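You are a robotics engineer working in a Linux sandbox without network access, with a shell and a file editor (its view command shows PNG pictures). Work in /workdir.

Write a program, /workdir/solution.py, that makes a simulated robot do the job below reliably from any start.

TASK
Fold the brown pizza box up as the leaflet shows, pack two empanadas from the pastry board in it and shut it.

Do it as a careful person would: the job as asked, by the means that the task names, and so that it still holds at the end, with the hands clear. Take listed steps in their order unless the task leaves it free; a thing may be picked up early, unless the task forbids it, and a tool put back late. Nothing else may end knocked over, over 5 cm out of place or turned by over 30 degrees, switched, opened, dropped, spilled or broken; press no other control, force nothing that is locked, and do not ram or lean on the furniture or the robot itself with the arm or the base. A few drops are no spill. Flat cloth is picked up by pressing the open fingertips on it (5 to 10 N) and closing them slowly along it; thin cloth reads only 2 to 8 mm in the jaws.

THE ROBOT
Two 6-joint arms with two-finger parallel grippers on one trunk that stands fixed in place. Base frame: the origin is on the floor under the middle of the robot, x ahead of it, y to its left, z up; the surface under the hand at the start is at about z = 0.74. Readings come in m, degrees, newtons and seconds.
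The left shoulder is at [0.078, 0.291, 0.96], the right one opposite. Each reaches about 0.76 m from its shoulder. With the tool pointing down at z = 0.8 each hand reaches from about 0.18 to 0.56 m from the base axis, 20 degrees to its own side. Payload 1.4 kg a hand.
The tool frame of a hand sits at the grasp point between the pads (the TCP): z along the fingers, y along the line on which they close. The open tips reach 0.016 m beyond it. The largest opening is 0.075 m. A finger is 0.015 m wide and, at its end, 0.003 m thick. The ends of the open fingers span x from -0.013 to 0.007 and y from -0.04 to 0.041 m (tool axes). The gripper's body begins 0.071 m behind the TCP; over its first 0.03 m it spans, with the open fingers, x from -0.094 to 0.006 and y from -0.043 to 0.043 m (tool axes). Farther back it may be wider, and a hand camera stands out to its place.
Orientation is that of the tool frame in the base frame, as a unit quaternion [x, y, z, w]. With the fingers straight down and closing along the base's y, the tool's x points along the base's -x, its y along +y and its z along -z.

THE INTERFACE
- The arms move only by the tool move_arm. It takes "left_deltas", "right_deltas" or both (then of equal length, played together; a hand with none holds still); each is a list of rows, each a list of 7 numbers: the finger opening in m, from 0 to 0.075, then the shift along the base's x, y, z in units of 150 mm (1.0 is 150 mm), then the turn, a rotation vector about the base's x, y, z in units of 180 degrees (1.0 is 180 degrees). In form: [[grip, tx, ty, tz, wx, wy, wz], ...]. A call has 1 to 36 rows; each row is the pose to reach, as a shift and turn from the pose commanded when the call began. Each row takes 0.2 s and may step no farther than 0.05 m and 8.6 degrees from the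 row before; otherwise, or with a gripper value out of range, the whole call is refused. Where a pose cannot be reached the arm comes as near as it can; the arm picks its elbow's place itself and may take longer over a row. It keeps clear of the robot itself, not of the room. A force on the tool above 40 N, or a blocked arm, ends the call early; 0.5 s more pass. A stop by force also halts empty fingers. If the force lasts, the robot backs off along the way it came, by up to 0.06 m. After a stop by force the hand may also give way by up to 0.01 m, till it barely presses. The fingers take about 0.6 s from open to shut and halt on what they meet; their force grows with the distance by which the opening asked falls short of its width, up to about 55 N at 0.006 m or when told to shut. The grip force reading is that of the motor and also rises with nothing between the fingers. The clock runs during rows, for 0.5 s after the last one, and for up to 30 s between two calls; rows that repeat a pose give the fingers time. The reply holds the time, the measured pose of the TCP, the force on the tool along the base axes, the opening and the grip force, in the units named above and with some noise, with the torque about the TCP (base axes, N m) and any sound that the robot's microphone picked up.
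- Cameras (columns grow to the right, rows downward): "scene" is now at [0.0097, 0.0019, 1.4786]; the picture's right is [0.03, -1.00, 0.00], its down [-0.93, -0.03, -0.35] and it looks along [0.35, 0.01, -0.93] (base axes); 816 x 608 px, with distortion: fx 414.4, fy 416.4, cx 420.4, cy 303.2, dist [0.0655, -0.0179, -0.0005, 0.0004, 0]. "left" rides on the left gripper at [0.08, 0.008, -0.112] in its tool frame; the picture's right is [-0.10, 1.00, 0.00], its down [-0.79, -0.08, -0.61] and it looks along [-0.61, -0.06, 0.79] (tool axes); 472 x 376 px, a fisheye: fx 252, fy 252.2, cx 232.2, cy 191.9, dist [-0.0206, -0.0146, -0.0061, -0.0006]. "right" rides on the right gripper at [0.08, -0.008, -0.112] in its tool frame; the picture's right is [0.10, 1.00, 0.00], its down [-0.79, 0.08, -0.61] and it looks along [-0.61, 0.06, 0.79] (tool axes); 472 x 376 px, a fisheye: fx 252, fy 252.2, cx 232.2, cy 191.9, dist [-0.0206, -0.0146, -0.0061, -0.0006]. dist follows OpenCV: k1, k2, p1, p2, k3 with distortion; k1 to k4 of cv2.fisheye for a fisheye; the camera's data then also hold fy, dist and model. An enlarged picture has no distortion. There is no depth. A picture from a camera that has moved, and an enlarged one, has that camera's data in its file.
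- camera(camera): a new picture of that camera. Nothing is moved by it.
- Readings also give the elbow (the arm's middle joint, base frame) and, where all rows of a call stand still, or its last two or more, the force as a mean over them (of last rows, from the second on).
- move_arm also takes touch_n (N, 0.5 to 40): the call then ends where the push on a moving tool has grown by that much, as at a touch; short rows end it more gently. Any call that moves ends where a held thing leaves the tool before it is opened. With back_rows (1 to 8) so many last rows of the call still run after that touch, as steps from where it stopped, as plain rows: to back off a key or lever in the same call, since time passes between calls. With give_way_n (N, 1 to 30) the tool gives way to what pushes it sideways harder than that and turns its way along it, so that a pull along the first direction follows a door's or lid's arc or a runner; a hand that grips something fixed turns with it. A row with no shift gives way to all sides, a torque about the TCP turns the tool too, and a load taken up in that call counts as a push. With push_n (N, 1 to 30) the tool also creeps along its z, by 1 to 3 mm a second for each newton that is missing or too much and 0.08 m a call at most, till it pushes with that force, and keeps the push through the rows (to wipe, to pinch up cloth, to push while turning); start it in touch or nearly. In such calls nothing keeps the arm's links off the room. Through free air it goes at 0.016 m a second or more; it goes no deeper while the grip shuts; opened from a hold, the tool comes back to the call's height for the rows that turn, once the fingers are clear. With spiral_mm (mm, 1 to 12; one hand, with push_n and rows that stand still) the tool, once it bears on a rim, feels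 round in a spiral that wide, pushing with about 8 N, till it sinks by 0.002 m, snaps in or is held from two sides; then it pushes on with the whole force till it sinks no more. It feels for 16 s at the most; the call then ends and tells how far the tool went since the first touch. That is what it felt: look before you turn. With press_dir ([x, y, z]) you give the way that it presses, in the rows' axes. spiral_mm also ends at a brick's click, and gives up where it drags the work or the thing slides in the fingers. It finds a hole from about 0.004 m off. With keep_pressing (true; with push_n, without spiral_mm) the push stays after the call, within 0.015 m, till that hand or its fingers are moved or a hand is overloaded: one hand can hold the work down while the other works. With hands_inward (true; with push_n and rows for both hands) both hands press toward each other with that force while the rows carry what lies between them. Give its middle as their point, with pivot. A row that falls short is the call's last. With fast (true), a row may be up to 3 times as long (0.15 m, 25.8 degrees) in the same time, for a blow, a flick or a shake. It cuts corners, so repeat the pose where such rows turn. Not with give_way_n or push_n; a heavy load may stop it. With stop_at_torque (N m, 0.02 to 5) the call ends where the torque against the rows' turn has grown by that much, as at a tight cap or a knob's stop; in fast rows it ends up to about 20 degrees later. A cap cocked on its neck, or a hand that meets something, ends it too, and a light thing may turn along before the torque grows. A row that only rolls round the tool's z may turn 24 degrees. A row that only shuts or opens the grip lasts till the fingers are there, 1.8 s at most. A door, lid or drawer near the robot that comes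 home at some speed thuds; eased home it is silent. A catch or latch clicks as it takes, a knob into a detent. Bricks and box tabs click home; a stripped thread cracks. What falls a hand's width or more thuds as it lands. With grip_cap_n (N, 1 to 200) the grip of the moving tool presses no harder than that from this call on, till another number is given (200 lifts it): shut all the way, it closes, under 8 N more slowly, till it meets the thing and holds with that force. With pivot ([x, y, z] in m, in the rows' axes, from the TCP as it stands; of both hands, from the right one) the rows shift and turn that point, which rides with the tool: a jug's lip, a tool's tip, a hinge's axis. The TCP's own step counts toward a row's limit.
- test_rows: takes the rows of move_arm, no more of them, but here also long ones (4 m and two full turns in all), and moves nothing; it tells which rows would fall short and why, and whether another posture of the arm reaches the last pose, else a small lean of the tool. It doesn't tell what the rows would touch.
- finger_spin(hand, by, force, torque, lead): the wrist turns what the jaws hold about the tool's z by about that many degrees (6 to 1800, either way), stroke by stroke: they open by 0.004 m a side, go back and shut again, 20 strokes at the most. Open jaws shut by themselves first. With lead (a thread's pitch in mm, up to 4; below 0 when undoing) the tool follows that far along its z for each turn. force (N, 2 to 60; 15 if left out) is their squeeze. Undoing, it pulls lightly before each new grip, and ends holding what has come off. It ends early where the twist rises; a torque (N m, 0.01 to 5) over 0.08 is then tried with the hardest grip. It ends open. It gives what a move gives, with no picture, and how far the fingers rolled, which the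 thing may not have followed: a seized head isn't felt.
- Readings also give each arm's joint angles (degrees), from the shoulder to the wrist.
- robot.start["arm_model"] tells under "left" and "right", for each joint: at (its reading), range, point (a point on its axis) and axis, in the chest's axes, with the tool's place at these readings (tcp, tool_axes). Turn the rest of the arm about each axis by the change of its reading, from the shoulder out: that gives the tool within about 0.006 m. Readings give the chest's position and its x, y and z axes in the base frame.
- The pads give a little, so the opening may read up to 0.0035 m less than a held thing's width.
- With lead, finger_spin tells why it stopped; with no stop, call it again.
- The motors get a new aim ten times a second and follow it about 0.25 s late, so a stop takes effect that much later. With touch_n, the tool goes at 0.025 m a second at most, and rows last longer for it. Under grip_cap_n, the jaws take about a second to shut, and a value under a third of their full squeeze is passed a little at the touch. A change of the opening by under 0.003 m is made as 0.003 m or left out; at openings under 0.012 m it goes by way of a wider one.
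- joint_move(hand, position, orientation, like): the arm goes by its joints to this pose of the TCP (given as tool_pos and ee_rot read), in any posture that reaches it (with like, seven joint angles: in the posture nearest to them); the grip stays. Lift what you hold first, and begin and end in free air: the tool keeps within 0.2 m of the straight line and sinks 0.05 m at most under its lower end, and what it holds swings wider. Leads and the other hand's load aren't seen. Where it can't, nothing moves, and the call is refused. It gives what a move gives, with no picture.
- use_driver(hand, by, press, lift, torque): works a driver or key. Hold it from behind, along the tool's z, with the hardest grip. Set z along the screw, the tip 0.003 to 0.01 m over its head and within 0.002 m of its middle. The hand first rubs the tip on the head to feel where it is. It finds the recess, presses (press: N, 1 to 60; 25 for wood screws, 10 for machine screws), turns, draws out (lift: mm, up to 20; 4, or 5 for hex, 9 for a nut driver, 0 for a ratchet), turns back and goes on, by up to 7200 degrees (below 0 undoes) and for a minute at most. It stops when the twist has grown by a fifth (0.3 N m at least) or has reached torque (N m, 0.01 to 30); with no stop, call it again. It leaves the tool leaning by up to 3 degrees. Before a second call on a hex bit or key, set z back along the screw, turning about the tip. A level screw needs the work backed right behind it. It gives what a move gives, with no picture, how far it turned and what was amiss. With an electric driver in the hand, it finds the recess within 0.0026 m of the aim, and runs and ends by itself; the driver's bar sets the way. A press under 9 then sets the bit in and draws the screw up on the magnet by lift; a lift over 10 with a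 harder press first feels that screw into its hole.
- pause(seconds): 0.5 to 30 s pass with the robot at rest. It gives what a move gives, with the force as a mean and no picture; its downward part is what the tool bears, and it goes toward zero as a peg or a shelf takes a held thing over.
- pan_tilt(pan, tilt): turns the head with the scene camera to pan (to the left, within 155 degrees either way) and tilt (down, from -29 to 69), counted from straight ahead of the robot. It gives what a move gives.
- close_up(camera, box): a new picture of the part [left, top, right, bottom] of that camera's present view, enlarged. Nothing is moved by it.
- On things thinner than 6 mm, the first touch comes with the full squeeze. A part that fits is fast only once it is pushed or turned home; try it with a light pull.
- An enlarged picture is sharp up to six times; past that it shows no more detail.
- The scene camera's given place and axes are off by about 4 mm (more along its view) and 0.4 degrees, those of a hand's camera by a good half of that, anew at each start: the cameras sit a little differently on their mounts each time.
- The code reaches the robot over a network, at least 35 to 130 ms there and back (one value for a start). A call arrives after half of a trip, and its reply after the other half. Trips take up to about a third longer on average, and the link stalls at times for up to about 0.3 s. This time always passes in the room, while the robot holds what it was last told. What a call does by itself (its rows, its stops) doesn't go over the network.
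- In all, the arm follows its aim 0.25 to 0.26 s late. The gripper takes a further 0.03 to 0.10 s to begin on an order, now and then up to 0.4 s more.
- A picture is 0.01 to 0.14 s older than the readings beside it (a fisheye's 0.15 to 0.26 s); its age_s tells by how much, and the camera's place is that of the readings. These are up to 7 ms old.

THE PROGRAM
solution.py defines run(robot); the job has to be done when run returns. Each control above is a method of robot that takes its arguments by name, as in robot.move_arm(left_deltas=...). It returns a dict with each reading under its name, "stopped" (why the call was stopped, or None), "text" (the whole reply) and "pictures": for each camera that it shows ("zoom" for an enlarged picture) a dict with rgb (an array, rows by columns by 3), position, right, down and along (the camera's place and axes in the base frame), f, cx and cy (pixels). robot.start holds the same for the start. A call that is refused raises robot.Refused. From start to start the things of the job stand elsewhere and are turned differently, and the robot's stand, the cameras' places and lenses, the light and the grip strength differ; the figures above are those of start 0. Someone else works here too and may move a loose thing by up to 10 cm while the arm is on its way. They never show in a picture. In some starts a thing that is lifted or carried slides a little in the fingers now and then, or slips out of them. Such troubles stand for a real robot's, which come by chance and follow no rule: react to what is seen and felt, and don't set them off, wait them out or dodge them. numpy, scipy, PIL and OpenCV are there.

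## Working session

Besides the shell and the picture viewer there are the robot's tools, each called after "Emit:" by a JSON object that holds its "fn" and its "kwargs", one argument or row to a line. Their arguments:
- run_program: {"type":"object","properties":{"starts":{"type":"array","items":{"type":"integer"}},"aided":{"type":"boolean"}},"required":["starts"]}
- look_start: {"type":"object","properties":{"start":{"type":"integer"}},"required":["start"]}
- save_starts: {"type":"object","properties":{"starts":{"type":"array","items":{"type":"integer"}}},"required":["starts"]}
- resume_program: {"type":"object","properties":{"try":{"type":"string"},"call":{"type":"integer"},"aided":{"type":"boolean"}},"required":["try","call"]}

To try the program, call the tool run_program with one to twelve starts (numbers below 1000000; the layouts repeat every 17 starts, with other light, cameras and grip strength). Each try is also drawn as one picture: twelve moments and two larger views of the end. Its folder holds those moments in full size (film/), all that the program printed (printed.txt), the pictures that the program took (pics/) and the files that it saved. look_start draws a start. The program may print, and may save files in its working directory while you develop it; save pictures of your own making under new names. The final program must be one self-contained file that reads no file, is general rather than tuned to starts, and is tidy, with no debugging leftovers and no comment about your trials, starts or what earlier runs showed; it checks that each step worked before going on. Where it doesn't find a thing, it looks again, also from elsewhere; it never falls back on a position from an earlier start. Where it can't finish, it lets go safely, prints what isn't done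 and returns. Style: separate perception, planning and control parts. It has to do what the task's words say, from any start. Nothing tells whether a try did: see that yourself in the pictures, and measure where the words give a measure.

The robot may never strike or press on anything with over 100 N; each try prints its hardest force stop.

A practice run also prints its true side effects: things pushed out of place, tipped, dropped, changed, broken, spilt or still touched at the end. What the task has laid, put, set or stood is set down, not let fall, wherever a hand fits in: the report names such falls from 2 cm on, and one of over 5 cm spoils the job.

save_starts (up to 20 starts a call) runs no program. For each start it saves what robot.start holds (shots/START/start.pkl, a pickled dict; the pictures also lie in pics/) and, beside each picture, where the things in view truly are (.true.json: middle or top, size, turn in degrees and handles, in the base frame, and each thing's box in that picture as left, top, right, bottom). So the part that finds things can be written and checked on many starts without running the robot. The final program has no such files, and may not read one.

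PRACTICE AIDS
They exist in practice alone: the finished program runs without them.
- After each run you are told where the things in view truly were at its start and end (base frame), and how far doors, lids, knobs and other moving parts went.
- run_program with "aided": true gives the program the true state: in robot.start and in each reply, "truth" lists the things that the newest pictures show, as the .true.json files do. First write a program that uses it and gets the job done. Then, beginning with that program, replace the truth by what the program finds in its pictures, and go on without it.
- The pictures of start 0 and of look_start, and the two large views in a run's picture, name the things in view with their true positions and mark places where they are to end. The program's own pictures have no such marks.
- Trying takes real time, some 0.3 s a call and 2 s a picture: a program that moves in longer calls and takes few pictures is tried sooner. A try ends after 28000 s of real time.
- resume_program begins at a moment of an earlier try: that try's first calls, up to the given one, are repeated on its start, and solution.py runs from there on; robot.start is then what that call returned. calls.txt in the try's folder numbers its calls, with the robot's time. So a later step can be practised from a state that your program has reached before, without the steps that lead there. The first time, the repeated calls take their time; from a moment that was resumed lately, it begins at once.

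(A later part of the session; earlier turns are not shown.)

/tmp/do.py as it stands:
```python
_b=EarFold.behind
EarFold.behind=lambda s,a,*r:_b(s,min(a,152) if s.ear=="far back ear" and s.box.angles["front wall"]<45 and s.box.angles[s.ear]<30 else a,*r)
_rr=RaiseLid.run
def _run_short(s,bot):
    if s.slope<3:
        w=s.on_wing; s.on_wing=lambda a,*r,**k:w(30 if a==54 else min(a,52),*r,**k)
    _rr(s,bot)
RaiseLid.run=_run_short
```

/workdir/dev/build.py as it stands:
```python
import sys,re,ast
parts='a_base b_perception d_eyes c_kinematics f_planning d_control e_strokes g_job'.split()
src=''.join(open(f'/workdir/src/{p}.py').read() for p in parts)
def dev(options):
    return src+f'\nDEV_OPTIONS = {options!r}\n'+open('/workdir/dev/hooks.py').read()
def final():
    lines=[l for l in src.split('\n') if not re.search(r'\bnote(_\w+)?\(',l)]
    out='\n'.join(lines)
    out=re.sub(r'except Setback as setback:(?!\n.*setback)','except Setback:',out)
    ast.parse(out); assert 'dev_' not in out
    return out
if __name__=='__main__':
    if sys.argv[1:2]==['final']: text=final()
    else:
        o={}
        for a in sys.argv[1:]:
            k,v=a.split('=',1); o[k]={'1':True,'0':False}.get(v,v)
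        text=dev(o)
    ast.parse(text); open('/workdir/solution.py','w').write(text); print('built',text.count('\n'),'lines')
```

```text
truly, at the end (base frame, m): brown pizza box middle [0.424, 0.117, 0.742], turned 5.0 degrees; brown pizza box inside top [0.423, 0.119, 0.743], turned 5.0 degrees; empanada middle [0.49, -0.158, 0.769], turned 176.0 degrees; brown pizza box left back ear middle [0.319, 0.2, 0.763], turned to -37.1 degrees (shut 90.0, open 0.0); brown pizza box front wall middle [0.433, 0.019, 0.742], turned to 0.0 degrees (shut 90.0, open 0.0); brown pizza box wall top middle [0.435, -0.006, 0.742], turned to 0.2 degrees (shut 90.0, open 0.0); brown pizza box inner wall middle [0.437, -0.03, 0.742], turned to 0.0 degrees (shut 90.0, open 0.0); brown pizza box right front ear middle [0.527, 0.029, 0.762], turned to -25.2 degrees (shut 90.0, open 0.0); brown pizza box left front ear middle [0.335, 0.014, 0.763], turned to -37.0 degrees (shut 90.0, open 0.0); brown pizza box left side middle [0.342, 0.11, 0.763], turned to 90.2 degrees (shut 90.0, open 0.0); brown pizza box left lid wing middle [0.312, 0.302, 0.742], turned to 0.1 degrees (shut 90.0, open 0.0); brown pizza box right side middle [0.506, 0.125, 0.763], turned to 86.3 degrees (shut 90.0, open 0.0); brown pizza box back wall middle [0.414, 0.215, 0.742], turned to -0.1 degrees (shut 90.0, open 0.0); brown pizza box lid middle [0.406, 0.308, 0.741], turned to 0.0 degrees (shut 90.0, open 0.0); brown pizza box right back ear middle [0.507, 0.221, 0.762], turned to -25.3 degrees (shut 90.0, open 0.0); brown pizza box lid flap middle [0.397, 0.396, 0.742], turned to 0.4 degrees (shut 90.0, open 0.0)
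truly, parts that move: brown pizza box left lid wing turns from 90 (shut) to 0 (open) degrees: 0 at the start, 0 to 0.1 on the way, 0.1 at the end; brown pizza box left back ear turns from 90 (shut) to 0 (open) degrees: 0 at the start, -76.1 to 0 on the way, -37.1 at the end; brown pizza box lid flap turns from 90 (shut) to 0 (open) degrees: 0 at the start, 0 to 0.4 on the way, 0.4 at the end; brown pizza box left side turns from 90 (shut) to 0 (open) degrees: 0 at the start, 0 to 160.2 on the way, 90.2 at the end; brown pizza box lid turns from 90 (shut) to 0 (open) degrees: 0 at the start, -0.1 to 0.1 on the way, 0 at the end; brown pizza box back wall turns from 90 (shut) to 0 (open) degrees: -0 at the start, -0.8 to -0 on the way, -0.1 at the end; brown pizza box left front ear turns from 90 (shut) to 0 (open) degrees: -0 at the start, -76.2 to 0.1 on the way, -37 at the end; brown pizza box right lid wing turns from 90 (shut) to 0 (open) degrees: 0 at the start, 0 to 0.1 on the way, 0.1 at the end
Gave up: <lambda>() got an unexpected keyword argument 'rows'. Not done: fold the near back ear in; fold the near front ear in; fold the far back ear in; fold the far front ear in; straighten the far side; straighten the near side; fold the front wall over and click its tabs in; square the far back ear; square the near back ear; bend the lid's far wing up; bend the lid's near wing up; bend the lid's flap up; crease the back wall; pack two empanadas; shut the lid.

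start 213: the program ran to its end; ended at 442 s after 332 calls; force stops 0; side effects: none; picture: runs/126_start213/film.png
truly, at the start (base frame, m): brown pizza box middle [0.426, 0.262, 0.741], turned 5.0 degrees; empanada middle [0.5, -0.061, 0.769], turned 145.0 degrees; brown pizza box inside top [0.426, 0.264, 0.743], turned 5.0 degrees; empanada middle [0.44, -0.132, 0.769], turned 133.0 degrees; ring nut middle [0.36, -0.39, 0.75], turned 180.0 degrees; brown pizza box left side middle [0.323, 0.253, 0.741], turned to 0.0 degrees (shut 90.0, open 0.0); brown pizza box left back ear middle [0.315, 0.35, 0.741], turned to 0.0 degrees (shut 90.0, open 0.0); new sieve middle [0.46, -0.36, 0.786], turned -90.0 degrees; brown pizza box back wall middle [0.417, 0.36, 0.741], turned to -0.0 degrees (shut 90.0, open 0.0); brown pizza box left front ear middle [0.333, 0.153, 0.741], turned to -0.0 degrees (shut 90.0, open 0.0); brown pizza box front wall middle [0.435, 0.164, 0.741], turned to -0.0 degrees (shut 90.0, open 0.0); brown pizza box wall top middle [0.437, 0.139, 0.741], turned to -0.0 degrees (shut 90.0, open 0.0); brown pizza box left lid wing middle [0.315, 0.447, 0.741], turned to 0.0 degrees (shut 90.0, open 0.0); brown pizza box right side middle [0.529, 0.272, 0.741], turned to 0.0 degrees (shut 90.0, open 0.0); brown pizza box lid middle [0.409, 0.452, 0.741], turned to 0.0 degrees (shut 90.0, open 0.0); brown pizza box inner wall middle [0.44, 0.115, 0.741], turned to 0.0 degrees (shut 90.0, open 0.0)
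truly, at the end (base frame, m): brown pizza box middle [0.417, 0.235, 0.742], turned 4.0 degrees; empanada middle [0.5, -0.061, 0.769], turned 145.0 degrees; brown pizza box inside top [0.417, 0.237, 0.743], turned 4.0 degrees; empanada middle [0.44, -0.132, 0.769], turned 133.0 degrees; brown pizza box left back ear middle [0.314, 0.32, 0.763], turned to -38.2 degrees (shut 90.0, open 0.0); brown pizza box front wall middle [0.424, 0.137, 0.741], turned to -0.0 degrees (shut 90.0, open 0.0); brown pizza box wall top middle [0.426, 0.113, 0.742], turned to 0.2 degrees (shut 90.0, open 0.0); brown pizza box inner wall middle [0.428, 0.088, 0.742], turned to 0.2 degrees (shut 90.0, open 0.0); brown pizza box left front ear middle [0.326, 0.134, 0.763], turned to -38.2 degrees (shut 90.0, open 0.0); brown pizza box left side middle [0.336, 0.229, 0.763], turned to 90.7 degrees (shut 90.0, open 0.0); brown pizza box right front ear middle [0.518, 0.145, 0.762], turned to -24.5 degrees (shut 90.0, open 0.0); brown pizza box left lid wing middle [0.309, 0.422, 0.742], turned to 0.1 degrees (shut 90.0, open 0.0); brown pizza box back wall middle [0.409, 0.333, 0.742], turned to -0.0 degrees (shut 90.0, open 0.0); brown pizza box right side middle [0.499, 0.242, 0.763], turned to 86.4 degrees (shut 90.0, open 0.0); brown pizza box lid middle [0.402, 0.426, 0.741], turned to 0.0 degrees (shut 90.0, open 0.0); brown pizza box right back ear middle [0.502, 0.338, 0.762], turned to -24.5 degrees (shut 90.0, open 0.0)
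truly, parts that move: brown pizza box left side turns from 90 (shut) to 0 (open) degrees: 0 at the start, 0 to 160.6 on the way, 90.7 at the end; brown pizza box left back ear turns from 90 (shut) to 0 (open) degrees: 0 at the start, -77.6 to 0.1 on the way, -38.2 at the end; brown pizza box back wall turns from 90 (shut) to 0 (open) degrees: -0 at the start, -0.2 to -0 on the way, -0 at the end; brown pizza box left front ear turns from 90 (shut) to 0 (open) degrees: -0 at the start, -77.6 to 0.1 on the way, -38.2 at the end; brown pizza box front wall turns from 90 (shut) to 0 (open) degrees: -0 at the start, -0.1 to 0.4 on the way, -0 at the end; brown pizza box wall top turns from 90 (shut) to 0 (open) degrees: -0 at the start, -0.1 to 0.2 on the way, 0.2 at the end; brown pizza box left lid wing turns from 90 (shut) to 0 (open) degrees: 0 at the start, 0 to 0.1 on the way, 0.1 at the end; brown pizza box right side turns from 90 (shut) to 0 (open) degrees: 0 at the start, 0 to 150.5 on the way, 86.4 at the end
Gave up: <lambda>() got an unexpected keyword argument 'rows'. Not done: fold the near back ear in; fold the near front ear in; fold the far back ear in; fold the far front ear in; straighten the far side; straighten the near side; fold the front wall over and click its tabs in; square the far back ear; square the near back ear; bend the lid's far wing up; bend the lid's near wing up; bend the lid's flap up; crease the back wall; pack two empanadas; shut the lid.

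start 221: the program ran to its end; ended at 491 s after 351 calls; force stops 0; side effects: none; picture: runs/126_start221/film.png
truly, at the start (base frame, m): brown pizza box middle [0.261, 0.141, 0.741], turned -39.0 degrees; empanada middle [0.296, -0.126, 0.769], turned -121.0 degrees; brown pizza box inside top [0.262, 0.142, 0.743], turned -39.0 degrees; empanada middle [0.372, -0.18, 0.769], turned -133.0 degrees; pastry board middle [0.334, -0.153, 0.747], turned -126.0 degrees; brown pizza box right side middle [0.342, 0.076, 0.741], turned to 0.0 degrees (shut 90.0, open 0.0); brown pizza box back wall middle [0.323, 0.217, 0.741], turned to -0.0 degrees (shut 90.0, open 0.0); brown pizza box right back ear middle [0.403, 0.152, 0.741], turned to 0.0 degrees (shut 90.0, open 0.0); brown pizza box right front ear middle [0.279, -0.002, 0.741], turned to -0.0 degrees (shut 90.0, open 0.0); brown pizza box front wall middle [0.2, 0.064, 0.741], turned to -0.0 degrees (shut 90.0, open 0.0); brown pizza box left side middle [0.181, 0.205, 0.741], turned to 0.0 degrees (shut 90.0, open 0.0); brown pizza box left back ear middle [0.242, 0.281, 0.741], turned to 0.0 degrees (shut 90.0, open 0.0); brown pizza box wall top middle [0.184, 0.045, 0.741], turned to 0.0 degrees (shut 90.0, open 0.0); brown pizza box lid middle [0.381, 0.29, 0.741], turned to 0.0 degrees (shut 90.0, open 0.0); brown pizza box right lid wing middle [0.456, 0.233, 0.741], turned to 0.0 degrees (shut 90.0, open 0.0); brown pizza box inner wall middle [0.169, 0.026, 0.741], turned to 0.0 degrees (shut 90.0, open 0.0)
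truly, at the end (base frame, m): brown pizza box middle [0.367, 0.21, 0.742], turned 15.0 degrees; empanada middle [0.296, -0.126, 0.769], turned -121.0 degrees; brown pizza box inside top [0.367, 0.212, 0.743], turned 15.0 degrees; empanada middle [0.372, -0.18, 0.769], turned -133.0 degrees; brown pizza box left back ear middle [0.25, 0.276, 0.762], turned to -33.1 degrees (shut 90.0, open 0.0); brown pizza box front wall middle [0.393, 0.115, 0.742], turned to -0.0 degrees (shut 90.0, open 0.0); brown pizza box wall top middle [0.399, 0.091, 0.742], turned to 0.1 degrees (shut 90.0, open 0.0); brown pizza box inner wall middle [0.405, 0.068, 0.742], turned to 0.2 degrees (shut 90.0, open 0.0); brown pizza box right front ear middle [0.479, 0.137, 0.762], turned to -11.1 degrees (shut 90.0, open 0.0); brown pizza box left front ear middle [0.298, 0.092, 0.762], turned to -33.0 degrees (shut 90.0, open 0.0); brown pizza box left side middle [0.287, 0.189, 0.763], turned to 86.0 degrees (shut 90.0, open 0.0); brown pizza box left lid wing middle [0.227, 0.373, 0.742], turned to 0.1 degrees (shut 90.0, open 0.0); brown pizza box back wall middle [0.342, 0.305, 0.742], turned to -0.0 degrees (shut 90.0, open 0.0); brown pizza box right side middle [0.448, 0.232, 0.763], turned to 84.8 degrees (shut 90.0, open 0.0); brown pizza box lid middle [0.318, 0.395, 0.741], turned to 0.0 degrees (shut 90.0, open 0.0); brown pizza box right back ear middle [0.427, 0.327, 0.762], turned to -11.2 degrees (shut 90.0, open 0.0)
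truly, parts that move: brown pizza box right side turns from 90 (shut) to 0 (open) degrees: 0 at the start, 0 to 147.1 on the way, 84.8 at the end; brown pizza box back wall turns from 90 (shut) to 0 (open) degrees: -0 at the start, -0 to 0.2 on the way, -0 at the end; brown pizza box right back ear turns from 90 (shut) to 0 (open) degrees: 0 at the start, -28.9 to 0.1 on the way, -11.2 at the end; brown pizza box right front ear turns from 90 (shut) to 0 (open) degrees: -0 at the start, -28.9 to -0 on the way, -11.1 at the end; brown pizza box front wall turns from 90 (shut) to 0 (open) degrees: -0 at the start, -0.2 to 0.2 on the way, -0 at the end; brown pizza box left side turns from 90 (shut) to 0 (open) degrees: 0 at the start, 0 to 155.2 on the way, 86 at the end; brown pizza box left back ear turns from 90 (shut) to 0 (open) degrees: 0 at the start, -56.7 to 0.2 on the way, -33.1 at the end; brown pizza box wall top turns from 90 (shut) to 0 (open) degrees: 0 at the start, -0.1 to 0.1 on the way, 0.1 at the end
Gave up: <lambda>() got an unexpected keyword argument 'rows'. Not done: fold the near back ear in; fold the near front ear in; fold the far back ear in; fold the far front ear in; straighten the far side; straighten the near side; fold the front wall over and click its tabs in; square the far back ear; square the near back ear; bend the lid's far wing up; bend the lid's near wing up; bend the lid's flap up; crease the back wall; pack two empanadas; shut the lid.
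```

```bash
cd /workdir && sed -i 's/lambda s,a,\*r:_b(s,\(.*\) else a,\*r)/lambda s,a,*r,**k:_b(s,\1 else a,*r,**k)/' /tmp/do.py && head -2 /tmp/do.py && head -3 dev/dry2.py | cut -c1-150 && sed '1a exec(open("/tmp/do.py").read())' dev/dry2.py > /tmp/dry3.py && grep -n "def look\|box_from_above\|job\.\(work\|prepare\)\|_run(" /tmp/dry3.py | cut -c1-220; python3 /tmp/dry3.py 8:1 2>&1 | tail -3 | cut -c1-400; python3 dev/build.py truth=0 "do=$(cat /tmp/do.py)"
```

```text
_b=EarFold.behind
EarFold.behind=lambda s,a,*r,**k:_b(s,min(a,152) if s.ear=="far back ear" and s.box.angles["front wall"]<45 and s.box.angles[s.ear]<30 else a,*r,**k)
"""dry run: python3 dev/dry2.py START... ; perfect arms, predicted box"""
import re,sys,os,pickle,json,time,numpy as np
sys.path.insert(0,'/workdir/dev'); import build
54:    E.box_from_above=lambda self,*a,**k: pic(cp(W['box']))
    ~~~~^^^^^^^^^^^^^^^^^^^^^^^^^^^
  File "<string>", line 1, in <module>
NameError: name 'EarFold' is not defined
built 3117 lines
```

```bash
cd /workdir && n=$(grep -n "^exec(compile" dev/dry2.py | head -1 | cut -d: -f1); echo $n; sed "${n}a exec(open('/tmp/do.py').read())" dev/dry2.py > /tmp/dry3.py; python3 /tmp/dry3.py 8:1 2>&1 | tail -3 | cut -c1-400; python3 dev/build.py truth=0 "do=$(cat /tmp/do.py)"
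```

```text
    exec(open('/tmp/do.py').read())
    ^^^^
IndentationError: expected an indented block after function definition on line 7
built 3117 lines
```

```bash
cd /workdir && sed -n 3,8p dev/dry2.py | cut -c1-200; grep -n "exec" dev/dry2.py | cut -c1-160; grep -n "Job\|job\b" dev/dry2.py | cut -c1-200 | head
```

```text
sys.path.insert(0,'/workdir/dev'); import build
def one(st,seed):
    rng=np.random.default_rng(1000*seed+st); k=float(seed>0)
    os.makedirs(f'/tmp/dry/{st}_{seed}',exist_ok=True); os.chdir(f'/tmp/dry/{st}_{seed}'); open('log.txt','w')
    G={'__name__':'__main__'}; exec(compile(build.dev(dict(views=False)),'solution.py','exec'),G); g=type('g',(),G)
    start=pickle.load(open(f'/workdir/shots/{st}/start.pkl','rb')); T=json.load(open(f'/workdir/shots/{st}/pics/000_scene.true.json'))['things']
7:    G={'__name__':'__main__'}; exec(compile(build.dev(dict(views=False)),'solution.py','exec'),G); g=type('g',(),G)
```

```bash
cd /workdir && sed "7a \    exec(open('/tmp/do.py').read(),G)" dev/dry2.py > /tmp/dry3.py; python3 /tmp/dry3.py 8:1 2>&1 | tail -3 | cut -c1-400; grep -c RaiseLid /tmp/dry/8_1/log.txt; grep "RaiseLid l" /tmp/dry/8_1/log.txt | cut -c1-90; python3 dev/build.py truth=0 "do=$(cat /tmp/do.py)"
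```

```text
start 8 1 moves 2 whole calls 683 pics 101 robot 895s cpu 44s
9
571 764s    RaiseLid l tip [-77.4 222.5  13.5] goal [-77 223  13] F [0 0 0] R0 o36  
573 766s    RaiseLid l tip [-77.4 222.5  15.5] goal [-77 223  15] F [0 0 0] R0 o9  
575 768s    RaiseLid l tip [-77.4 185.2  93.4] goal [-77 185  93] F [0 0 1] R1 o9  
577 770s    RaiseLid l tip [-77.4 149.1 122.1] goal [-77 149 122] F [0 0 1] R1 o9  
579 772s    RaiseLid l tip [-77.4 149.1 122.1] goal [-77 149 122] F [0 0 1] R1 o9  
581 774s    RaiseLid l tip [-77.4 191.9  85.5] goal [-77 192  86] F [0 0 0] R0 o9  
583 776s    RaiseLid l tip [-77.4 191.9  85.5] goal [-77 192  86] F [0 0 0] R0 o36  
585 778s    RaiseLid l tip [-77.4 191.9 165.6] goal [-77 192 166] F [0 0 0] R0 o36  
built 3117 lines
```

Emit:
{"fn": "run_program", "kwargs": {
  "starts": [178,180,204,208,209,213],
  "aided": true
}}

```text
start 178: the program ran to its end; ended at 1475 s after 1058 calls; force stops 0; side effects: none; picture: runs/127_start178/film.png
truly, at the start (base frame, m): brown pizza box middle [0.459, 0.096, 0.741], turned -12.0 degrees; empanada middle [0.572, -0.232, 0.769], turned -106.0 degrees; brown pizza box inside top [0.46, 0.098, 0.743], turned -12.0 degrees; empanada middle [0.48, -0.217, 0.769], turned -94.0 degrees; brown pizza box left back ear middle [0.379, 0.213, 0.741], turned to 0.0 degrees (shut 90.0, open 0.0); brown pizza box left side middle [0.358, 0.117, 0.741], turned to 0.0 degrees (shut 90.0, open 0.0); brown pizza box back wall middle [0.479, 0.192, 0.741], turned to -0.0 degrees (shut 90.0, open 0.0); brown pizza box left lid wing middle [0.408, 0.305, 0.741], turned to 0.0 degrees (shut 90.0, open 0.0); brown pizza box left front ear middle [0.338, 0.019, 0.741], turned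 to -0.0 degrees (shut 90.0, open 0.0); brown pizza box lid middle [0.498, 0.283, 0.741], turned to 0.0 degrees (shut 90.0, open 0.0); brown pizza box front wall middle [0.439, 0.0, 0.741], turned to -0.0 degrees (shut 90.0, open 0.0); ring nut middle [0.41, -0.54, 0.75], turned 180.0 degrees; brown pizza box wall top middle [0.434, -0.025, 0.741], turned to -0.0 degrees (shut 90.0, open 0.0); brown pizza box right back ear middle [0.58, 0.171, 0.741], turned to 0.0 degrees (shut 90.0, open 0.0); brown pizza box right side middle [0.56, 0.075, 0.741], turned to 0.0 degrees (shut 90.0, open 0.0); brown pizza box inner wall middle [0.429, -0.049, 0.741], turned to 0.0 degrees (shut 90.0, open 0.0)
truly, at the end (base frame, m): brown pizza box middle [0.447, 0.08, 0.742], turned -11.0 degrees; empanada middle [0.572, -0.232, 0.769], turned -106.0 degrees; brown pizza box inside top [0.447, 0.081, 0.743], turned -11.0 degrees; empanada middle [0.48, -0.217, 0.769], turned -94.0 degrees; ring nut middle [0.41, -0.54, 0.75], turned 180.0 degrees; brown pizza box left lid wing middle [0.409, 0.285, 0.758], turned to 91.1 degrees (shut 90.0, open 0.0); new sieve middle [0.51, -0.51, 0.786], turned -90.0 degrees; brown pizza box lid flap middle [0.499, 0.343, 0.757], turned to 68.6 degrees (shut 90.0, open 0.0); brown pizza box lid middle [0.484, 0.267, 0.741], turned to 0.0 degrees (shut 90.0, open 0.0); brown pizza box left back ear middle [0.405, 0.163, 0.763], turned to 88.1 degrees (shut 90.0, open 0.0); rusty sieve middle [0.62, -0.43, 0.786], turned -90.0 degrees; brown pizza box back wall middle [0.466, 0.176, 0.742], turned to -0.0 degrees (shut 90.0, open 0.0); brown pizza box right lid wing middle [0.56, 0.255, 0.758], turned to 92.5 degrees (shut 90.0, open 0.0);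 pastry board middle [0.526, -0.225, 0.747], turned -99.0 degrees; brown pizza box left side middle [0.367, 0.096, 0.763], turned to 90.0 degrees (shut 90.0, open 0.0)
truly, parts that move: brown pizza box left back ear turns from 90 (shut) to 0 (open) degrees: 0 at the start, -75.5 to 172 on the way, 88.1 at the end; brown pizza box left side turns from 90 (shut) to 0 (open) degrees: 0 at the start, 0 to 160 on the way, 90 at the end; brown pizza box back wall turns from 90 (shut) to 0 (open) degrees: -0 at the start, -0.7 to 3.4 on the way, -0 at the end; brown pizza box left lid wing turns from 90 (shut) to 0 (open) degrees: 0 at the start, 0 to 172 on the way, 91.1 at the end; brown pizza box left front ear turns from 90 (shut) to 0 (open) degrees: -0 at the start, -75.6 to 172 on the way, 89.5 at the end; brown pizza box lid turns from 90 (shut) to 0 (open) degrees: 0 at the start, -0.1 to 0.2 on the way, 0 at the end; brown pizza box front wall turns from 90 (shut) to 0 (open) degrees: -0 at the start, -0.1 to 92 on the way, 89.4 at the end; brown pizza box wall top turns from 90 (shut) to 0 (open) degrees: -0 at the start, -0.1 to 97.6 on the way, 82.2 at the end
Gave up: could not crease the back wall. Not done: crease the back wall; pack two empanadas; shut the lid.

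start 180: the program ran to its end; ended at 1490 s after 1082 calls; force stops 1, the hardest at 40 N; side effects: none; picture: runs/127_start180/film.png
truly, at the start (base frame, m): brown pizza box middle [0.322, 0.086, 0.741], turned 1.0 degrees; empanada middle [0.257, -0.207, 0.769], turned 95.0 degrees; brown pizza box inside top [0.322, 0.087, 0.743], turned 1.0 degrees; empanada middle [0.348, -0.188, 0.769], turned 107.0 degrees; pastry board middle [0.302, -0.197, 0.747], turned 102.0 degrees; brown pizza box left side middle [0.219, 0.083, 0.741], turned to 0.0 degrees (shut 90.0, open 0.0); brown pizza box inner wall middle [0.326, -0.062, 0.741], turned to 0.0 degrees (shut 90.0, open 0.0); brown pizza box left back ear middle [0.217, 0.181, 0.741], turned to 0.0 degrees (shut 90.0, open 0.0); brown pizza box back wall middle [0.32, 0.184, 0.741], turned to -0.0 degrees (shut 90.0, open 0.0); brown pizza box wall top middle [0.325, -0.037, 0.741], turned to -0.0 degrees (shut 90.0, open 0.0); brown pizza box left front ear middle [0.222, -0.017, 0.741], turned to -0.0 degrees (shut 90.0, open 0.0); rusty sieve middle [0.42, -0.33, 0.786], turned -90.0 degrees; brown pizza box front wall middle [0.325, -0.013, 0.741], turned to -0.0 degrees (shut 90.0, open 0.0); brown pizza box right side middle [0.425, 0.088, 0.741], turned to 0.0 degrees (shut 90.0, open 0.0); new sieve middle [0.31, -0.41, 0.786], turned -90.0 degrees; brown pizza box left lid wing middle [0.224, 0.277, 0.741], turned to 0.0 degrees (shut 90.0, open 0.0)
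truly, at the end (base frame, m): brown pizza box middle [0.386, 0.117, 0.741], turned -9.0 degrees; empanada middle [0.257, -0.207, 0.769], turned 95.0 degrees; brown pizza box inside top [0.386, 0.119, 0.743], turned -9.0 degrees; empanada middle [0.348, -0.188, 0.769], turned 107.0 degrees; new sieve middle [0.31, -0.41, 0.786], turned -90.0 degrees; ring nut middle [0.21, -0.44, 0.75], turned 180.0 degrees; brown pizza box left lid wing middle [0.338, 0.311, 0.791], turned to 91.2 degrees (shut 90.0, open 0.0); brown pizza box lid flap middle [0.425, 0.374, 0.812], turned to 55.5 degrees (shut 90.0, open 0.0); rusty sieve middle [0.42, -0.33, 0.786], turned -90.0 degrees; brown pizza box lid middle [0.414, 0.301, 0.775], turned to -0.8 degrees (shut 90.0, open 0.0); brown pizza box right lid wing middle [0.489, 0.288, 0.791], turned to 91.8 degrees (shut 90.0, open 0.0); pastry board middle [0.302, -0.197, 0.747], turned 102.0 degrees; brown pizza box left back ear middle [0.341, 0.199, 0.763], turned to 88.1 degrees (shut 90.0, open 0.0); brown pizza box back wall middle [0.401, 0.213, 0.748], turned to 17.5 degrees (shut 90.0, open 0.0); scrap tray middle [0.31, -0.75, 0.755], turned -90.0 degrees; brown pizza box left side middle [0.306, 0.129, 0.763], turned to 90.8 degrees (shut 90.0, open 0.0)
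truly, parts that move: brown pizza box left side turns from 90 (shut) to 0 (open) degrees: 0 at the start, 0 to 160 on the way, 90.8 at the end; brown pizza box inner wall turns from 90 (shut) to 0 (open) degrees: 0 at the start, 0 to 107.1 on the way, 92.9 at the end; brown pizza box left back ear turns from 90 (shut) to 0 (open) degrees: 0 at the start, -75.6 to 172 on the way, 88.1 at the end; brown pizza box back wall turns from 90 (shut) to 0 (open) degrees: -0 at the start, -0.2 to 48.8 on the way, 17.5 at the end; brown pizza box wall top turns from 90 (shut) to 0 (open) degrees: -0 at the start, -0.1 to 98.1 on the way, 86.1 at the end; brown pizza box left front ear turns from 90 (shut) to 0 (open) degrees: -0 at the start, -75.6 to 167.4 on the way, 89.6 at the end; brown pizza box front wall turns from 90 (shut) to 0 (open) degrees: -0 at the start, -0.1 to 91.5 on the way, 89.3 at the end; brown pizza box right side turns from 90 (shut) to 0 (open) degrees: 0 at the start, 0 to 146.9 on the way, 88.9 at the end
Gave up: Can't get local object '_run_short.<locals>.<lambda>'. Not done: crease the back wall; pack two empanadas; shut the lid.

start 204: the program ran to its end; ended at 1520 s after 1159 calls; force stops 0; side effects: none; picture: runs/127_start204/film.png
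truly, at the start (base frame, m): brown pizza box middle [0.261, 0.141, 0.741], turned -39.0 degrees; empanada middle [0.296, -0.126, 0.769], turned -121.0 degrees; brown pizza box inside top [0.262, 0.142, 0.743], turned -39.0 degrees; empanada middle [0.372, -0.18, 0.769], turned -133.0 degrees; brown pizza box right side middle [0.342, 0.076, 0.741], turned to 0.0 degrees (shut 90.0, open 0.0); brown pizza box back wall middle [0.323, 0.217, 0.741], turned to -0.0 degrees (shut 90.0, open 0.0); brown pizza box right back ear middle [0.403, 0.152, 0.741], turned to 0.0 degrees (shut 90.0, open 0.0); new sieve middle [0.31, -0.41, 0.786], turned -90.0 degrees; brown pizza box front wall middle [0.2, 0.064, 0.741], turned to -0.0 degrees (shut 90.0, open 0.0); brown pizza box right front ear middle [0.279, -0.002, 0.741], turned to -0.0 degrees (shut 90.0, open 0.0); brown pizza box wall top middle [0.184, 0.045, 0.741], turned to 0.0 degrees (shut 90.0, open 0.0); brown pizza box left side middle [0.181, 0.205, 0.741], turned to 0.0 degrees (shut 90.0, open 0.0); ring nut middle [0.21, -0.44, 0.75], turned 180.0 degrees; brown pizza box left back ear middle [0.242, 0.281, 0.741], turned to 0.0 degrees (shut 90.0, open 0.0); brown pizza box lid middle [0.381, 0.29, 0.741], turned to 0.0 degrees (shut 90.0, open 0.0); brown pizza box right lid wing middle [0.456, 0.233, 0.741], turned to 0.0 degrees (shut 90.0, open 0.0)
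truly, at the end (base frame, m): brown pizza box middle [0.369, 0.082, 0.741], turned -9.0 degrees; empanada middle [0.296, -0.126, 0.769], turned -121.0 degrees; brown pizza box inside top [0.37, 0.083, 0.743], turned -9.0 degrees; empanada middle [0.372, -0.18, 0.769], turned -133.0 degrees; new sieve middle [0.31, -0.41, 0.786], turned -90.0 degrees; ring nut middle [0.21, -0.44, 0.75], turned 180.0 degrees; brown pizza box lid flap middle [0.41, 0.34, 0.812], turned to 47.1 degrees (shut 90.0, open 0.0); brown pizza box left lid wing middle [0.322, 0.275, 0.792], turned to 91.2 degrees (shut 90.0, open 0.0); rusty sieve middle [0.42, -0.33, 0.786], turned -90.0 degrees; brown pizza box lid middle [0.398, 0.265, 0.776], turned to -0.8 degrees (shut 90.0, open 0.0); brown pizza box right lid wing middle [0.474, 0.251, 0.792], turned to 91.7 degrees (shut 90.0, open 0.0); brown pizza box left back ear middle [0.324, 0.164, 0.763], turned to 88.0 degrees (shut 90.0, open 0.0); brown pizza box back wall middle [0.385, 0.178, 0.748], turned to 17.9 degrees (shut 90.0, open 0.0); scrap tray middle [0.31, -0.75, 0.755], turned -90.0 degrees; pastry board middle [0.334, -0.153, 0.747], turned -126.0 degrees; brown pizza box right back ear middle [0.437, 0.145, 0.763], turned to 89.9 degrees (shut 90.0, open 0.0)
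truly, parts that move: brown pizza box right side turns from 90 (shut) to 0 (open) degrees: 0 at the start, 0 to 142.5 on the way, 89.6 at the end; brown pizza box back wall turns from 90 (shut) to 0 (open) degrees: -0 at the start, -0.5 to 49.4 on the way, 17.9 at the end; brown pizza box right back ear turns from 90 (shut) to 0 (open) degrees: 0 at the start, -17.6 to 172 on the way, 89.9 at the end; brown pizza box front wall turns from 90 (shut) to 0 (open) degrees: -0 at the start, -0.1 to 92.2 on the way, 89.3 at the end; brown pizza box right front ear turns from 90 (shut) to 0 (open) degrees: -0 at the start, -17.6 to 168.5 on the way, 89.5 at the end; brown pizza box wall top turns from 90 (shut) to 0 (open) degrees: 0 at the start, 0 to 94.5 on the way, 89.7 at the end; brown pizza box left side turns from 90 (shut) to 0 (open) degrees: 0 at the start, 0 to 160.2 on the way, 89.7 at the end; brown pizza box left back ear turns from 90 (shut) to 0 (open) degrees: 0 at the start, -75.8 to 172 on the way, 88 at the end
Gave up: Can't get local object '_run_short.<locals>.<lambda>'. Not done: crease the back wall; pack two empanadas; shut the lid.

start 208: the program ran to its end; ended at 1223 s after 1068 calls; force stops 0; side effects: none; picture: runs/127_start208/film.png
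truly, at the start (base frame, m): brown pizza box middle [0.274, 0.017, 0.741], turned -13.0 degrees; empanada middle [0.252, -0.275, 0.769], turned -106.0 degrees; brown pizza box inside top [0.274, 0.019, 0.743], turned -13.0 degrees; empanada middle [0.339, -0.309, 0.769], turned -118.0 degrees; pastry board middle [0.295, -0.292, 0.747], turned -111.0 degrees; brown pizza box lid flap middle [0.336, 0.29, 0.741], turned to 0.0 degrees (shut 90.0, open 0.0); rusty sieve middle [0.42, -0.48, 0.786], turned -90.0 degrees; brown pizza box left lid wing middle [0.226, 0.227, 0.741], turned to 0.0 degrees (shut 90.0, open 0.0); brown pizza box lid middle [0.316, 0.204, 0.741], turned to 0.0 degrees (shut 90.0, open 0.0); brown pizza box right front ear middle [0.352, -0.104, 0.741], turned to -0.0 degrees (shut 90.0, open 0.0); brown pizza box inner wall middle [0.241, -0.127, 0.741], turned to 0.0 degrees (shut 90.0, open 0.0); brown pizza box wall top middle [0.247, -0.103, 0.741], turned to -0.0 degrees (shut 90.0, open 0.0); brown pizza box right lid wing middle [0.408, 0.186, 0.741], turned to 0.0 degrees (shut 90.0, open 0.0); brown pizza box front wall middle [0.252, -0.079, 0.741], turned to -0.0 degrees (shut 90.0, open 0.0); new sieve middle [0.31, -0.56, 0.786], turned -90.0 degrees; brown pizza box back wall middle [0.296, 0.113, 0.741], turned to -0.0 degrees (shut 90.0, open 0.0)
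truly, at the end (base frame, m): brown pizza box middle [0.374, 0.088, 0.742], turned -8.0 degrees; empanada middle [0.252, -0.275, 0.769], turned -106.0 degrees; brown pizza box inside top [0.374, 0.09, 0.743], turned -8.0 degrees; empanada middle [0.339, -0.309, 0.769], turned -118.0 degrees; new sieve middle [0.31, -0.56, 0.786], turned -90.0 degrees; rusty sieve middle [0.42, -0.48, 0.786], turned -90.0 degrees; ring nut middle [0.21, -0.59, 0.75], turned 180.0 degrees; brown pizza box left lid wing middle [0.324, 0.291, 0.758], turned to 90.6 degrees (shut 90.0, open 0.0); brown pizza box lid flap middle [0.409, 0.352, 0.758], turned to 77.3 degrees (shut 90.0, open 0.0); pastry board middle [0.295, -0.292, 0.747], turned -111.0 degrees; brown pizza box lid middle [0.399, 0.277, 0.741], turned to 0.0 degrees (shut 90.0, open 0.0); brown pizza box right lid wing middle [0.476, 0.27, 0.758], turned to 90.3 degrees (shut 90.0, open 0.0); brown pizza box left back ear middle [0.327, 0.169, 0.763], turned to 88.7 degrees (shut 90.0, open 0.0); brown pizza box back wall middle [0.387, 0.185, 0.742], turned to -0.0 degrees (shut 90.0, open 0.0); brown pizza box right back ear middle [0.44, 0.154, 0.763], turned to 87.7 degrees (shut 90.0, open 0.0); brown pizza box left side middle [0.292, 0.099, 0.763], turned to 89.1 degrees (shut 90.0, open 0.0)
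truly, parts that move: brown pizza box lid flap turns from 90 (shut) to 0 (open) degrees: 0 at the start, 0 to 148.5 on the way, 77.3 at the end; brown pizza box left lid wing turns from 90 (shut) to 0 (open) degrees: 0 at the start, 0 to 172 on the way, 90.6 at the end; brown pizza box lid turns from 90 (shut) to 0 (open) degrees: 0 at the start, -0.1 to 0.3 on the way, 0 at the end; brown pizza box right front ear turns from 90 (shut) to 0 (open) degrees: -0 at the start, -74.2 to 169.1 on the way, 89.6 at the end; brown pizza box inner wall turns from 90 (shut) to 0 (open) degrees: 0 at the start, 0 to 108 on the way, 89.8 at the end; brown pizza box wall top turns from 90 (shut) to 0 (open) degrees: -0 at the start, -0 to 97.9 on the way, 89.2 at the end; brown pizza box right lid wing turns from 90 (shut) to 0 (open) degrees: 0 at the start, 0 to 172 on the way, 90.3 at the end; brown pizza box front wall turns from 90 (shut) to 0 (open) degrees: -0 at the start, -0 to 91.4 on the way, 89.3 at the end
Gave up: could not bend the lid's flap up. Not done: bend the lid's flap up; crease the back wall; pack two empanadas; shut the lid.

start 209: the program ran to its end; ended at 793 s after 668 calls; force stops 1, the hardest at 62 N; side effects: empanada box front is still touched; empanada box inner is still touched; picture: runs/127_start209/film.png
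truly, at the start (base frame, m): brown pizza box middle [0.465, 0.065, 0.741], turned -13.0 degrees; empanada middle [0.547, -0.222, 0.769], turned -75.0 degrees; brown pizza box inside top [0.466, 0.067, 0.743], turned -13.0 degrees; empanada middle [0.639, -0.206, 0.769], turned -87.0 degrees; ring nut middle [0.41, -0.49, 0.75], turned 180.0 degrees; new sieve middle [0.51, -0.46, 0.786], turned -90.0 degrees; brown pizza box left lid wing middle [0.418, 0.275, 0.741], turned to 0.0 degrees (shut 90.0, open 0.0); brown pizza box lid flap middle [0.529, 0.338, 0.741], turned to 0.0 degrees (shut 90.0, open 0.0); brown pizza box left back ear middle [0.387, 0.184, 0.741], turned to 0.0 degrees (shut 90.0, open 0.0); brown pizza box lid middle [0.509, 0.252, 0.741], turned to 0.0 degrees (shut 90.0, open 0.0); scrap tray middle [0.51, -0.8, 0.755], turned -90.0 degrees; brown pizza box back wall middle [0.488, 0.161, 0.741], turned to -0.0 degrees (shut 90.0, open 0.0); rusty sieve middle [0.62, -0.38, 0.786], turned -90.0 degrees; brown pizza box left side middle [0.365, 0.089, 0.741], turned to 0.0 degrees (shut 90.0, open 0.0); brown pizza box right lid wing middle [0.6, 0.233, 0.741], turned to 0.0 degrees (shut 90.0, open 0.0)
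truly, at the end (base frame, m): brown pizza box middle [0.254, -0.382, 0.956], turned 0.0 degrees; empanada middle [0.547, -0.222, 0.769], turned -75.0 degrees; brown pizza box inside top [0.255, -0.381, 0.957], turned 0.0 degrees; empanada middle [0.639, -0.206, 0.769], turned -87.0 degrees; brown pizza box front wall middle [0.263, -0.459, 0.974], turned to 90.6 degrees (shut 90.0, open 0.0); brown pizza box inner wall middle [0.265, -0.453, 0.977], turned to 121.3 degrees (shut 90.0, open 0.0); brown pizza box wall top middle [0.273, -0.456, 0.995], turned to 58.0 degrees (shut 90.0, open 0.0); brown pizza box left front ear middle [0.213, -0.456, 0.998], turned to 89.9 degrees (shut 90.0, open 0.0); brown pizza box right front ear middle [0.314, -0.456, 0.952], turned to 89.9 degrees (shut 90.0, open 0.0); brown pizza box left side middle [0.188, -0.383, 1.009], turned to 88.1 degrees (shut 90.0, open 0.0); brown pizza box right side middle [0.338, -0.383, 0.941], turned to 88.1 degrees (shut 90.0, open 0.0); brown pizza box left back ear middle [0.211, -0.31, 1.001], turned to 89.0 degrees (shut 90.0, open 0.0); brown pizza box right back ear middle [0.317, -0.305, 0.953], turned to 79.5 degrees (shut 90.0, open 0.0); brown pizza box back wall middle [0.255, -0.284, 0.957], turned to -0.9 degrees (shut 90.0, open 0.0); brown pizza box lid middle [0.254, -0.191, 0.957], turned to -0.1 degrees (shut 90.0, open 0.0); ring nut middle [0.41, -0.49, 0.75], turned 180.0 degrees
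truly, parts that move: brown pizza box left lid wing turns from 90 (shut) to 0 (open) degrees: 0 at the start, 0 to 0.1 on the way, 0.1 at the end; brown pizza box lid flap turns from 90 (shut) to 0 (open) degrees: 0 at the start, 0 to 0.1 on the way, 0 at the end; brown pizza box left back ear turns from 90 (shut) to 0 (open) degrees: 0 at the start, -74.3 to 172 on the way, 89 at the end; brown pizza box lid turns from 90 (shut) to 0 (open) degrees: 0 at the start, -0.1 to 1.9 on the way, -0.1 at the end; brown pizza box back wall turns from 90 (shut) to 0 (open) degrees: -0 at the start, -0.9 to 2.1 on the way, -0.9 at the end; brown pizza box left side turns from 90 (shut) to 0 (open) degrees: 0 at the start, 0 to 159.9 on the way, 88.1 at the end; brown pizza box right lid wing turns from 90 (shut) to 0 (open) degrees: 0 at the start, 0 to 0.1 on the way, 0.1 at the end; brown pizza box right back ear turns from 90 (shut) to 0 (open) degrees: 0 at the start, -40 to 155 on the way, 79.5 at the end
Gave up: could not get the hands clear and see the box again. Not done: fold the front wall over and click its tabs in; square the far back ear; square the near back ear; bend the lid's far wing up; bend the lid's near wing up; bend the lid's flap up; crease the back wall; pack two empanadas; shut the lid.

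start 213: the program ran to its end; ended at 1178 s after 890 calls; force stops 0; side effects: none; picture: runs/127_start213/film.png
truly, at the start (base frame, m): brown pizza box middle [0.426, 0.262, 0.741], turned 5.0 degrees; empanada middle [0.5, -0.061, 0.769], turned 145.0 degrees; brown pizza box inside top [0.426, 0.264, 0.743], turned 5.0 degrees; empanada middle [0.44, -0.132, 0.769], turned 133.0 degrees; ring nut middle [0.36, -0.39, 0.75], turned 180.0 degrees; brown pizza box left side middle [0.323, 0.253, 0.741], turned to 0.0 degrees (shut 90.0, open 0.0); brown pizza box left back ear middle [0.315, 0.35, 0.741], turned to 0.0 degrees (shut 90.0, open 0.0); new sieve middle [0.46, -0.36, 0.786], turned -90.0 degrees; brown pizza box back wall middle [0.417, 0.36, 0.741], turned to -0.0 degrees (shut 90.0, open 0.0); brown pizza box left front ear middle [0.333, 0.153, 0.741], turned to -0.0 degrees (shut 90.0, open 0.0); brown pizza box front wall middle [0.435, 0.164, 0.741], turned to -0.0 degrees (shut 90.0, open 0.0); brown pizza box wall top middle [0.437, 0.139, 0.741], turned to -0.0 degrees (shut 90.0, open 0.0); brown pizza box left lid wing middle [0.315, 0.447, 0.741], turned to 0.0 degrees (shut 90.0, open 0.0); brown pizza box right side middle [0.529, 0.272, 0.741], turned to 0.0 degrees (shut 90.0, open 0.0); brown pizza box lid middle [0.409, 0.452, 0.741], turned to 0.0 degrees (shut 90.0, open 0.0); brown pizza box inner wall middle [0.44, 0.115, 0.741], turned to 0.0 degrees (shut 90.0, open 0.0)
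truly, at the end (base frame, m): brown pizza box middle [0.391, 0.113, 0.741], turned 5.0 degrees; empanada middle [0.5, -0.061, 0.769], turned 145.0 degrees; brown pizza box inside top [0.39, 0.114, 0.743], turned 5.0 degrees; empanada middle [0.44, -0.132, 0.769], turned 133.0 degrees; brown pizza box lid flap middle [0.367, 0.371, 0.814], turned to 53.5 degrees (shut 90.0, open 0.0); brown pizza box left lid wing middle [0.298, 0.289, 0.793], turned to 90.6 degrees (shut 90.0, open 0.0); ring nut middle [0.36, -0.39, 0.75], turned 180.0 degrees; brown pizza box lid middle [0.374, 0.298, 0.776], turned to -0.6 degrees (shut 90.0, open 0.0); new sieve middle [0.46, -0.36, 0.786], turned -90.0 degrees; brown pizza box right lid wing middle [0.451, 0.302, 0.793], turned to 91.3 degrees (shut 90.0, open 0.0); brown pizza box left back ear middle [0.327, 0.181, 0.763], turned to 89.2 degrees (shut 90.0, open 0.0); brown pizza box back wall middle [0.382, 0.209, 0.748], turned to 18.1 degrees (shut 90.0, open 0.0); brown pizza box right back ear middle [0.441, 0.191, 0.763], turned to 89.7 degrees (shut 90.0, open 0.0); scrap tray middle [0.46, -0.7, 0.755], turned -90.0 degrees; rusty sieve middle [0.57, -0.28, 0.786], turned -90.0 degrees; brown pizza box left side middle [0.309, 0.105, 0.763], turned to 89.4 degrees (shut 90.0, open 0.0)
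truly, parts that move: brown pizza box left side turns from 90 (shut) to 0 (open) degrees: 0 at the start, 0 to 159.7 on the way, 89.4 at the end; brown pizza box left back ear turns from 90 (shut) to 0 (open) degrees: 0 at the start, -73.4 to 172 on the way, 89.2 at the end; brown pizza box back wall turns from 90 (shut) to 0 (open) degrees: -0 at the start, -0.8 to 48.9 on the way, 18.1 at the end; brown pizza box left front ear turns from 90 (shut) to 0 (open) degrees: -0 at the start, -73.5 to 172 on the way, 89.5 at the end; brown pizza box front wall turns from 90 (shut) to 0 (open) degrees: -0 at the start, -0.2 to 90.7 on the way, 89.3 at the end; brown pizza box wall top turns from 90 (shut) to 0 (open) degrees: -0 at the start, -0.1 to 98.4 on the way, 86.3 at the end; brown pizza box left lid wing turns from 90 (shut) to 0 (open) degrees: 0 at the start, 0 to 172 on the way, 90.6 at the end; brown pizza box right side turns from 90 (shut) to 0 (open) degrees: 0 at the start, 0 to 147.9 on the way, 89.3 at the end
Gave up: Can't get local object '_run_short.<locals>.<lambda>'. Not done: crease the back wall; pack two empanadas; shut the lid.
```

```bash
cd /workdir; for s in 178 180 204 208 213; do echo "== $s"; grep -E "FL:|LOOK.*FBE:|SETBACK|lost" runs/127_start$s/log.txt | sed -E 's/\[[^]]*\] //; s/err\[.*//; s/ [0-9]+s / /; s/GLANCE LEFT/G/; s/SETBACK/SB/' | cut -c1-110 | tr '\n' ';' | cut -c1-1700; echo; done
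```

```text
== 178
175 LOOK FS:0/? FFE:0/? FBE:-1/0 ;190 SB raise the far side the fingers missed the edge;195 LOOK FS:0/? FFE:0/? FBE:-1/0 ;211 SB raise the far side the fingers missed the edge;216 LOOK FS:0/? FFE:0/? FBE:-1/0 ;230 SB raise the far side the fingers missed the edge;235 LOOK FS:0/? FFE:0/? FBE:0/0 ;254 LOOK FS:4/? FFE:0/? FBE:0/0 ;274 LOOK FS:8/? FFE:0/? FBE:-1/0 ;323 LOOK FS:86/? FFE:-10/? FBE:-10/-11 ;396 SB raise the near side the fingers slipped off the side;547 LOOK FBE:81/80 FS:80/? ;739 LOOK FBE:90/88 ;942 LOOK FL:14/16 ;945 G FL:16/16 ;969 LOOK FL:24/27 ;974 G FL:21/27! ;998 LOOK FL:42/42 ;1003 G FL:40/42 ;1027 LOOK FL:68/69 ;1032 G FL:72/69 ;1036 SB crease the back wall no place for the box;1040 SB crease the back wall no place for the box;1044 SB crease the back wall no place for the box;1048 SB crease the back wall no place for the box;1052 SB crease the back wall no place for the box;1056 SB crease the back wall no place for the box;

== 180
166 LOOK FS:6/? FFE:0/? FBE:-0/0 ;170 SB raise the far side right hand would fall short: row 11 (row 11: the arm would meet the robot's body; sh;173 LOOK FS:6/? FFE:0/? FBE:-0/0 ;196 LOOK FS:15/? FFE:0/? FBE:-0/0 ;200 SB raise the far side right hand would fall short: row 10, 11 (row 10: the arm would meet the robot's body;203 LOOK FS:16/? FFE:0/? FBE:-1/0 ;219 SB raise the far side stopped in row 6 (left hand): the force on the tool passed its limit at 40 N (the re;226 LOOK FS:16/? FFE:0/? FBE:-0/0 ;249 LOOK FS:20/22 FFE:-2/? FBE:0/0 ;300 LOOK FS:85/85 FFE:-10/? FBE:-10/-10 ;519 LOOK FBE:80/79 FS:79/78 ;703 LOOK FBE:92/89 ;965 LOOK FL:14/18 ;970 G FL:18/18 ;994 LOOK FL:23/30! ;999 G FL:20/30! ;1019 LOOK FL:38/39 ;1024 G FL:38/39 ;1044 LOOK FL:57/56 ;1049 G FL:55/56 ;

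== 204
25 lost ((0.9871417005762423), (1.0)) [-18.5 -20.5 -17.6];172 LOOK FS:4/6 FFE:0/? FBE:-1/0 ;194 LOOK FS:6/10 FFE:0/? FBE:0/0 ;243 LOOK FS:85/83 FFE:-4/? FBE:-4/-4 ;475 LOOK FBE:84/82 FS:76/? ;841 LOOK FBE:92/90 ;1067 LOOK FL:8/19! ;1072 G FL:11/19! ;1096 LOOK FL:24/31! ;1101 G FL:29/31 ;1121 LOOK FL:51/47 ;1126 G FL:45/47 ;

== 208
156 LOOK FS:6/? FFE:0/? FBE:-0/0 ;207 LOOK FS:91/? FFE:-36/? FBE:-36/-36 ;380 LOOK FBE:80/80 FS:84/? ;540 LOOK FBE:89/88 ;739 LOOK FL:7/18! ;744 G FL:6/18! ;766 LOOK FL:11/30! ;771 G FL:9/30! ;793 LOOK FL:1/55! ;798 lost ((0.9771314023891343), (0.9065756777806624)) [ -3.  -23.8   0.7];798 SB bend the lid's flap up the box is not where it was;801 LOOK FL:0/55! ;807 G FL:14/55! ;827 LOOK FL:6/60! ;832 lost ((0.970938346605369), (0.9054485988255407)) [ -4.7 -25.4   0.1];832 SB bend the lid's flap up the box is not where it was;835 LOOK FL:0/60! ;841 lost ((0.9719914847434987), (0.9017238783498946)) [ -3.7 -26.    0.6];863 LOOK FL:0/77! ;868 lost ((0.9675643378430284), (0.9035206108047661)) [ -3.7 -29.3   0.6];868 SB bend the lid's flap up the box is not where it was;871 LOOK FL:0/77! ;875 lost ((0.9700406961641701), (0.8963483255073926)) [ -3.1 -29.3   0.6];878 lost ((0.9794550290397872), (0.9222797927461139)) [ -2.6 -25.7   0.4];878 SB bend the lid's flap up the box is not where it was;883 LOOK FL:0/77! ;889 lost ((0.9721465600562341), (0.8745533484458446)) [ -3.1 -30.3   0.8];892 lost ((0.9872242522668832), (0.9024843051518187)) [ -4.3 -24.9   0. ];892 SB bend the lid's flap up the box is not where it was;897 LOOK FL:0/77! ;901 lost ((0.9698127958997524), (0.8897090079993817)) [ -2.2 -31.4   1. ];904 lost ((0.9732572360375051), (0.9383846369641172)) [ -0.9 -26.3   0.8];904 SB bend the lid's flap up the box is not where it was;909 LOOK FL:0/77!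 ;915 lost ((0.967741935483871), (0.8985856387939074)) [ -7.9 -31.6  -0.1];918 lost ((0.9864081335454815), (0.8963258399806623)) [ -4.6 -23.9   0.1];918 SB bend the lid's flap up the box is not where it was;921 LOOK FL:0/77! ;925 lost

== 213
126 LOOK FS:4/? FFE:-0/? FBE:0/0 ;148 LOOK FS:12/14 FFE:0/? FBE:0/0 ;197 LOOK FS:86/86 FFE:-14/? FBE:-14/-14 ;390 LOOK FBE:83/81 FS:80/79 ;584 LOOK FBE:90/90 ;650 lost ((0.9966408283988736), (1.0)) [-24.7   3.9   4. ];783 LOOK FL:16/17 ;788 G FL:22/17 ;810 LOOK FL:34/31 ;815 G FL:34/31 ;835 LOOK FL:56/54 ;840 G FL:56/54 ;
```

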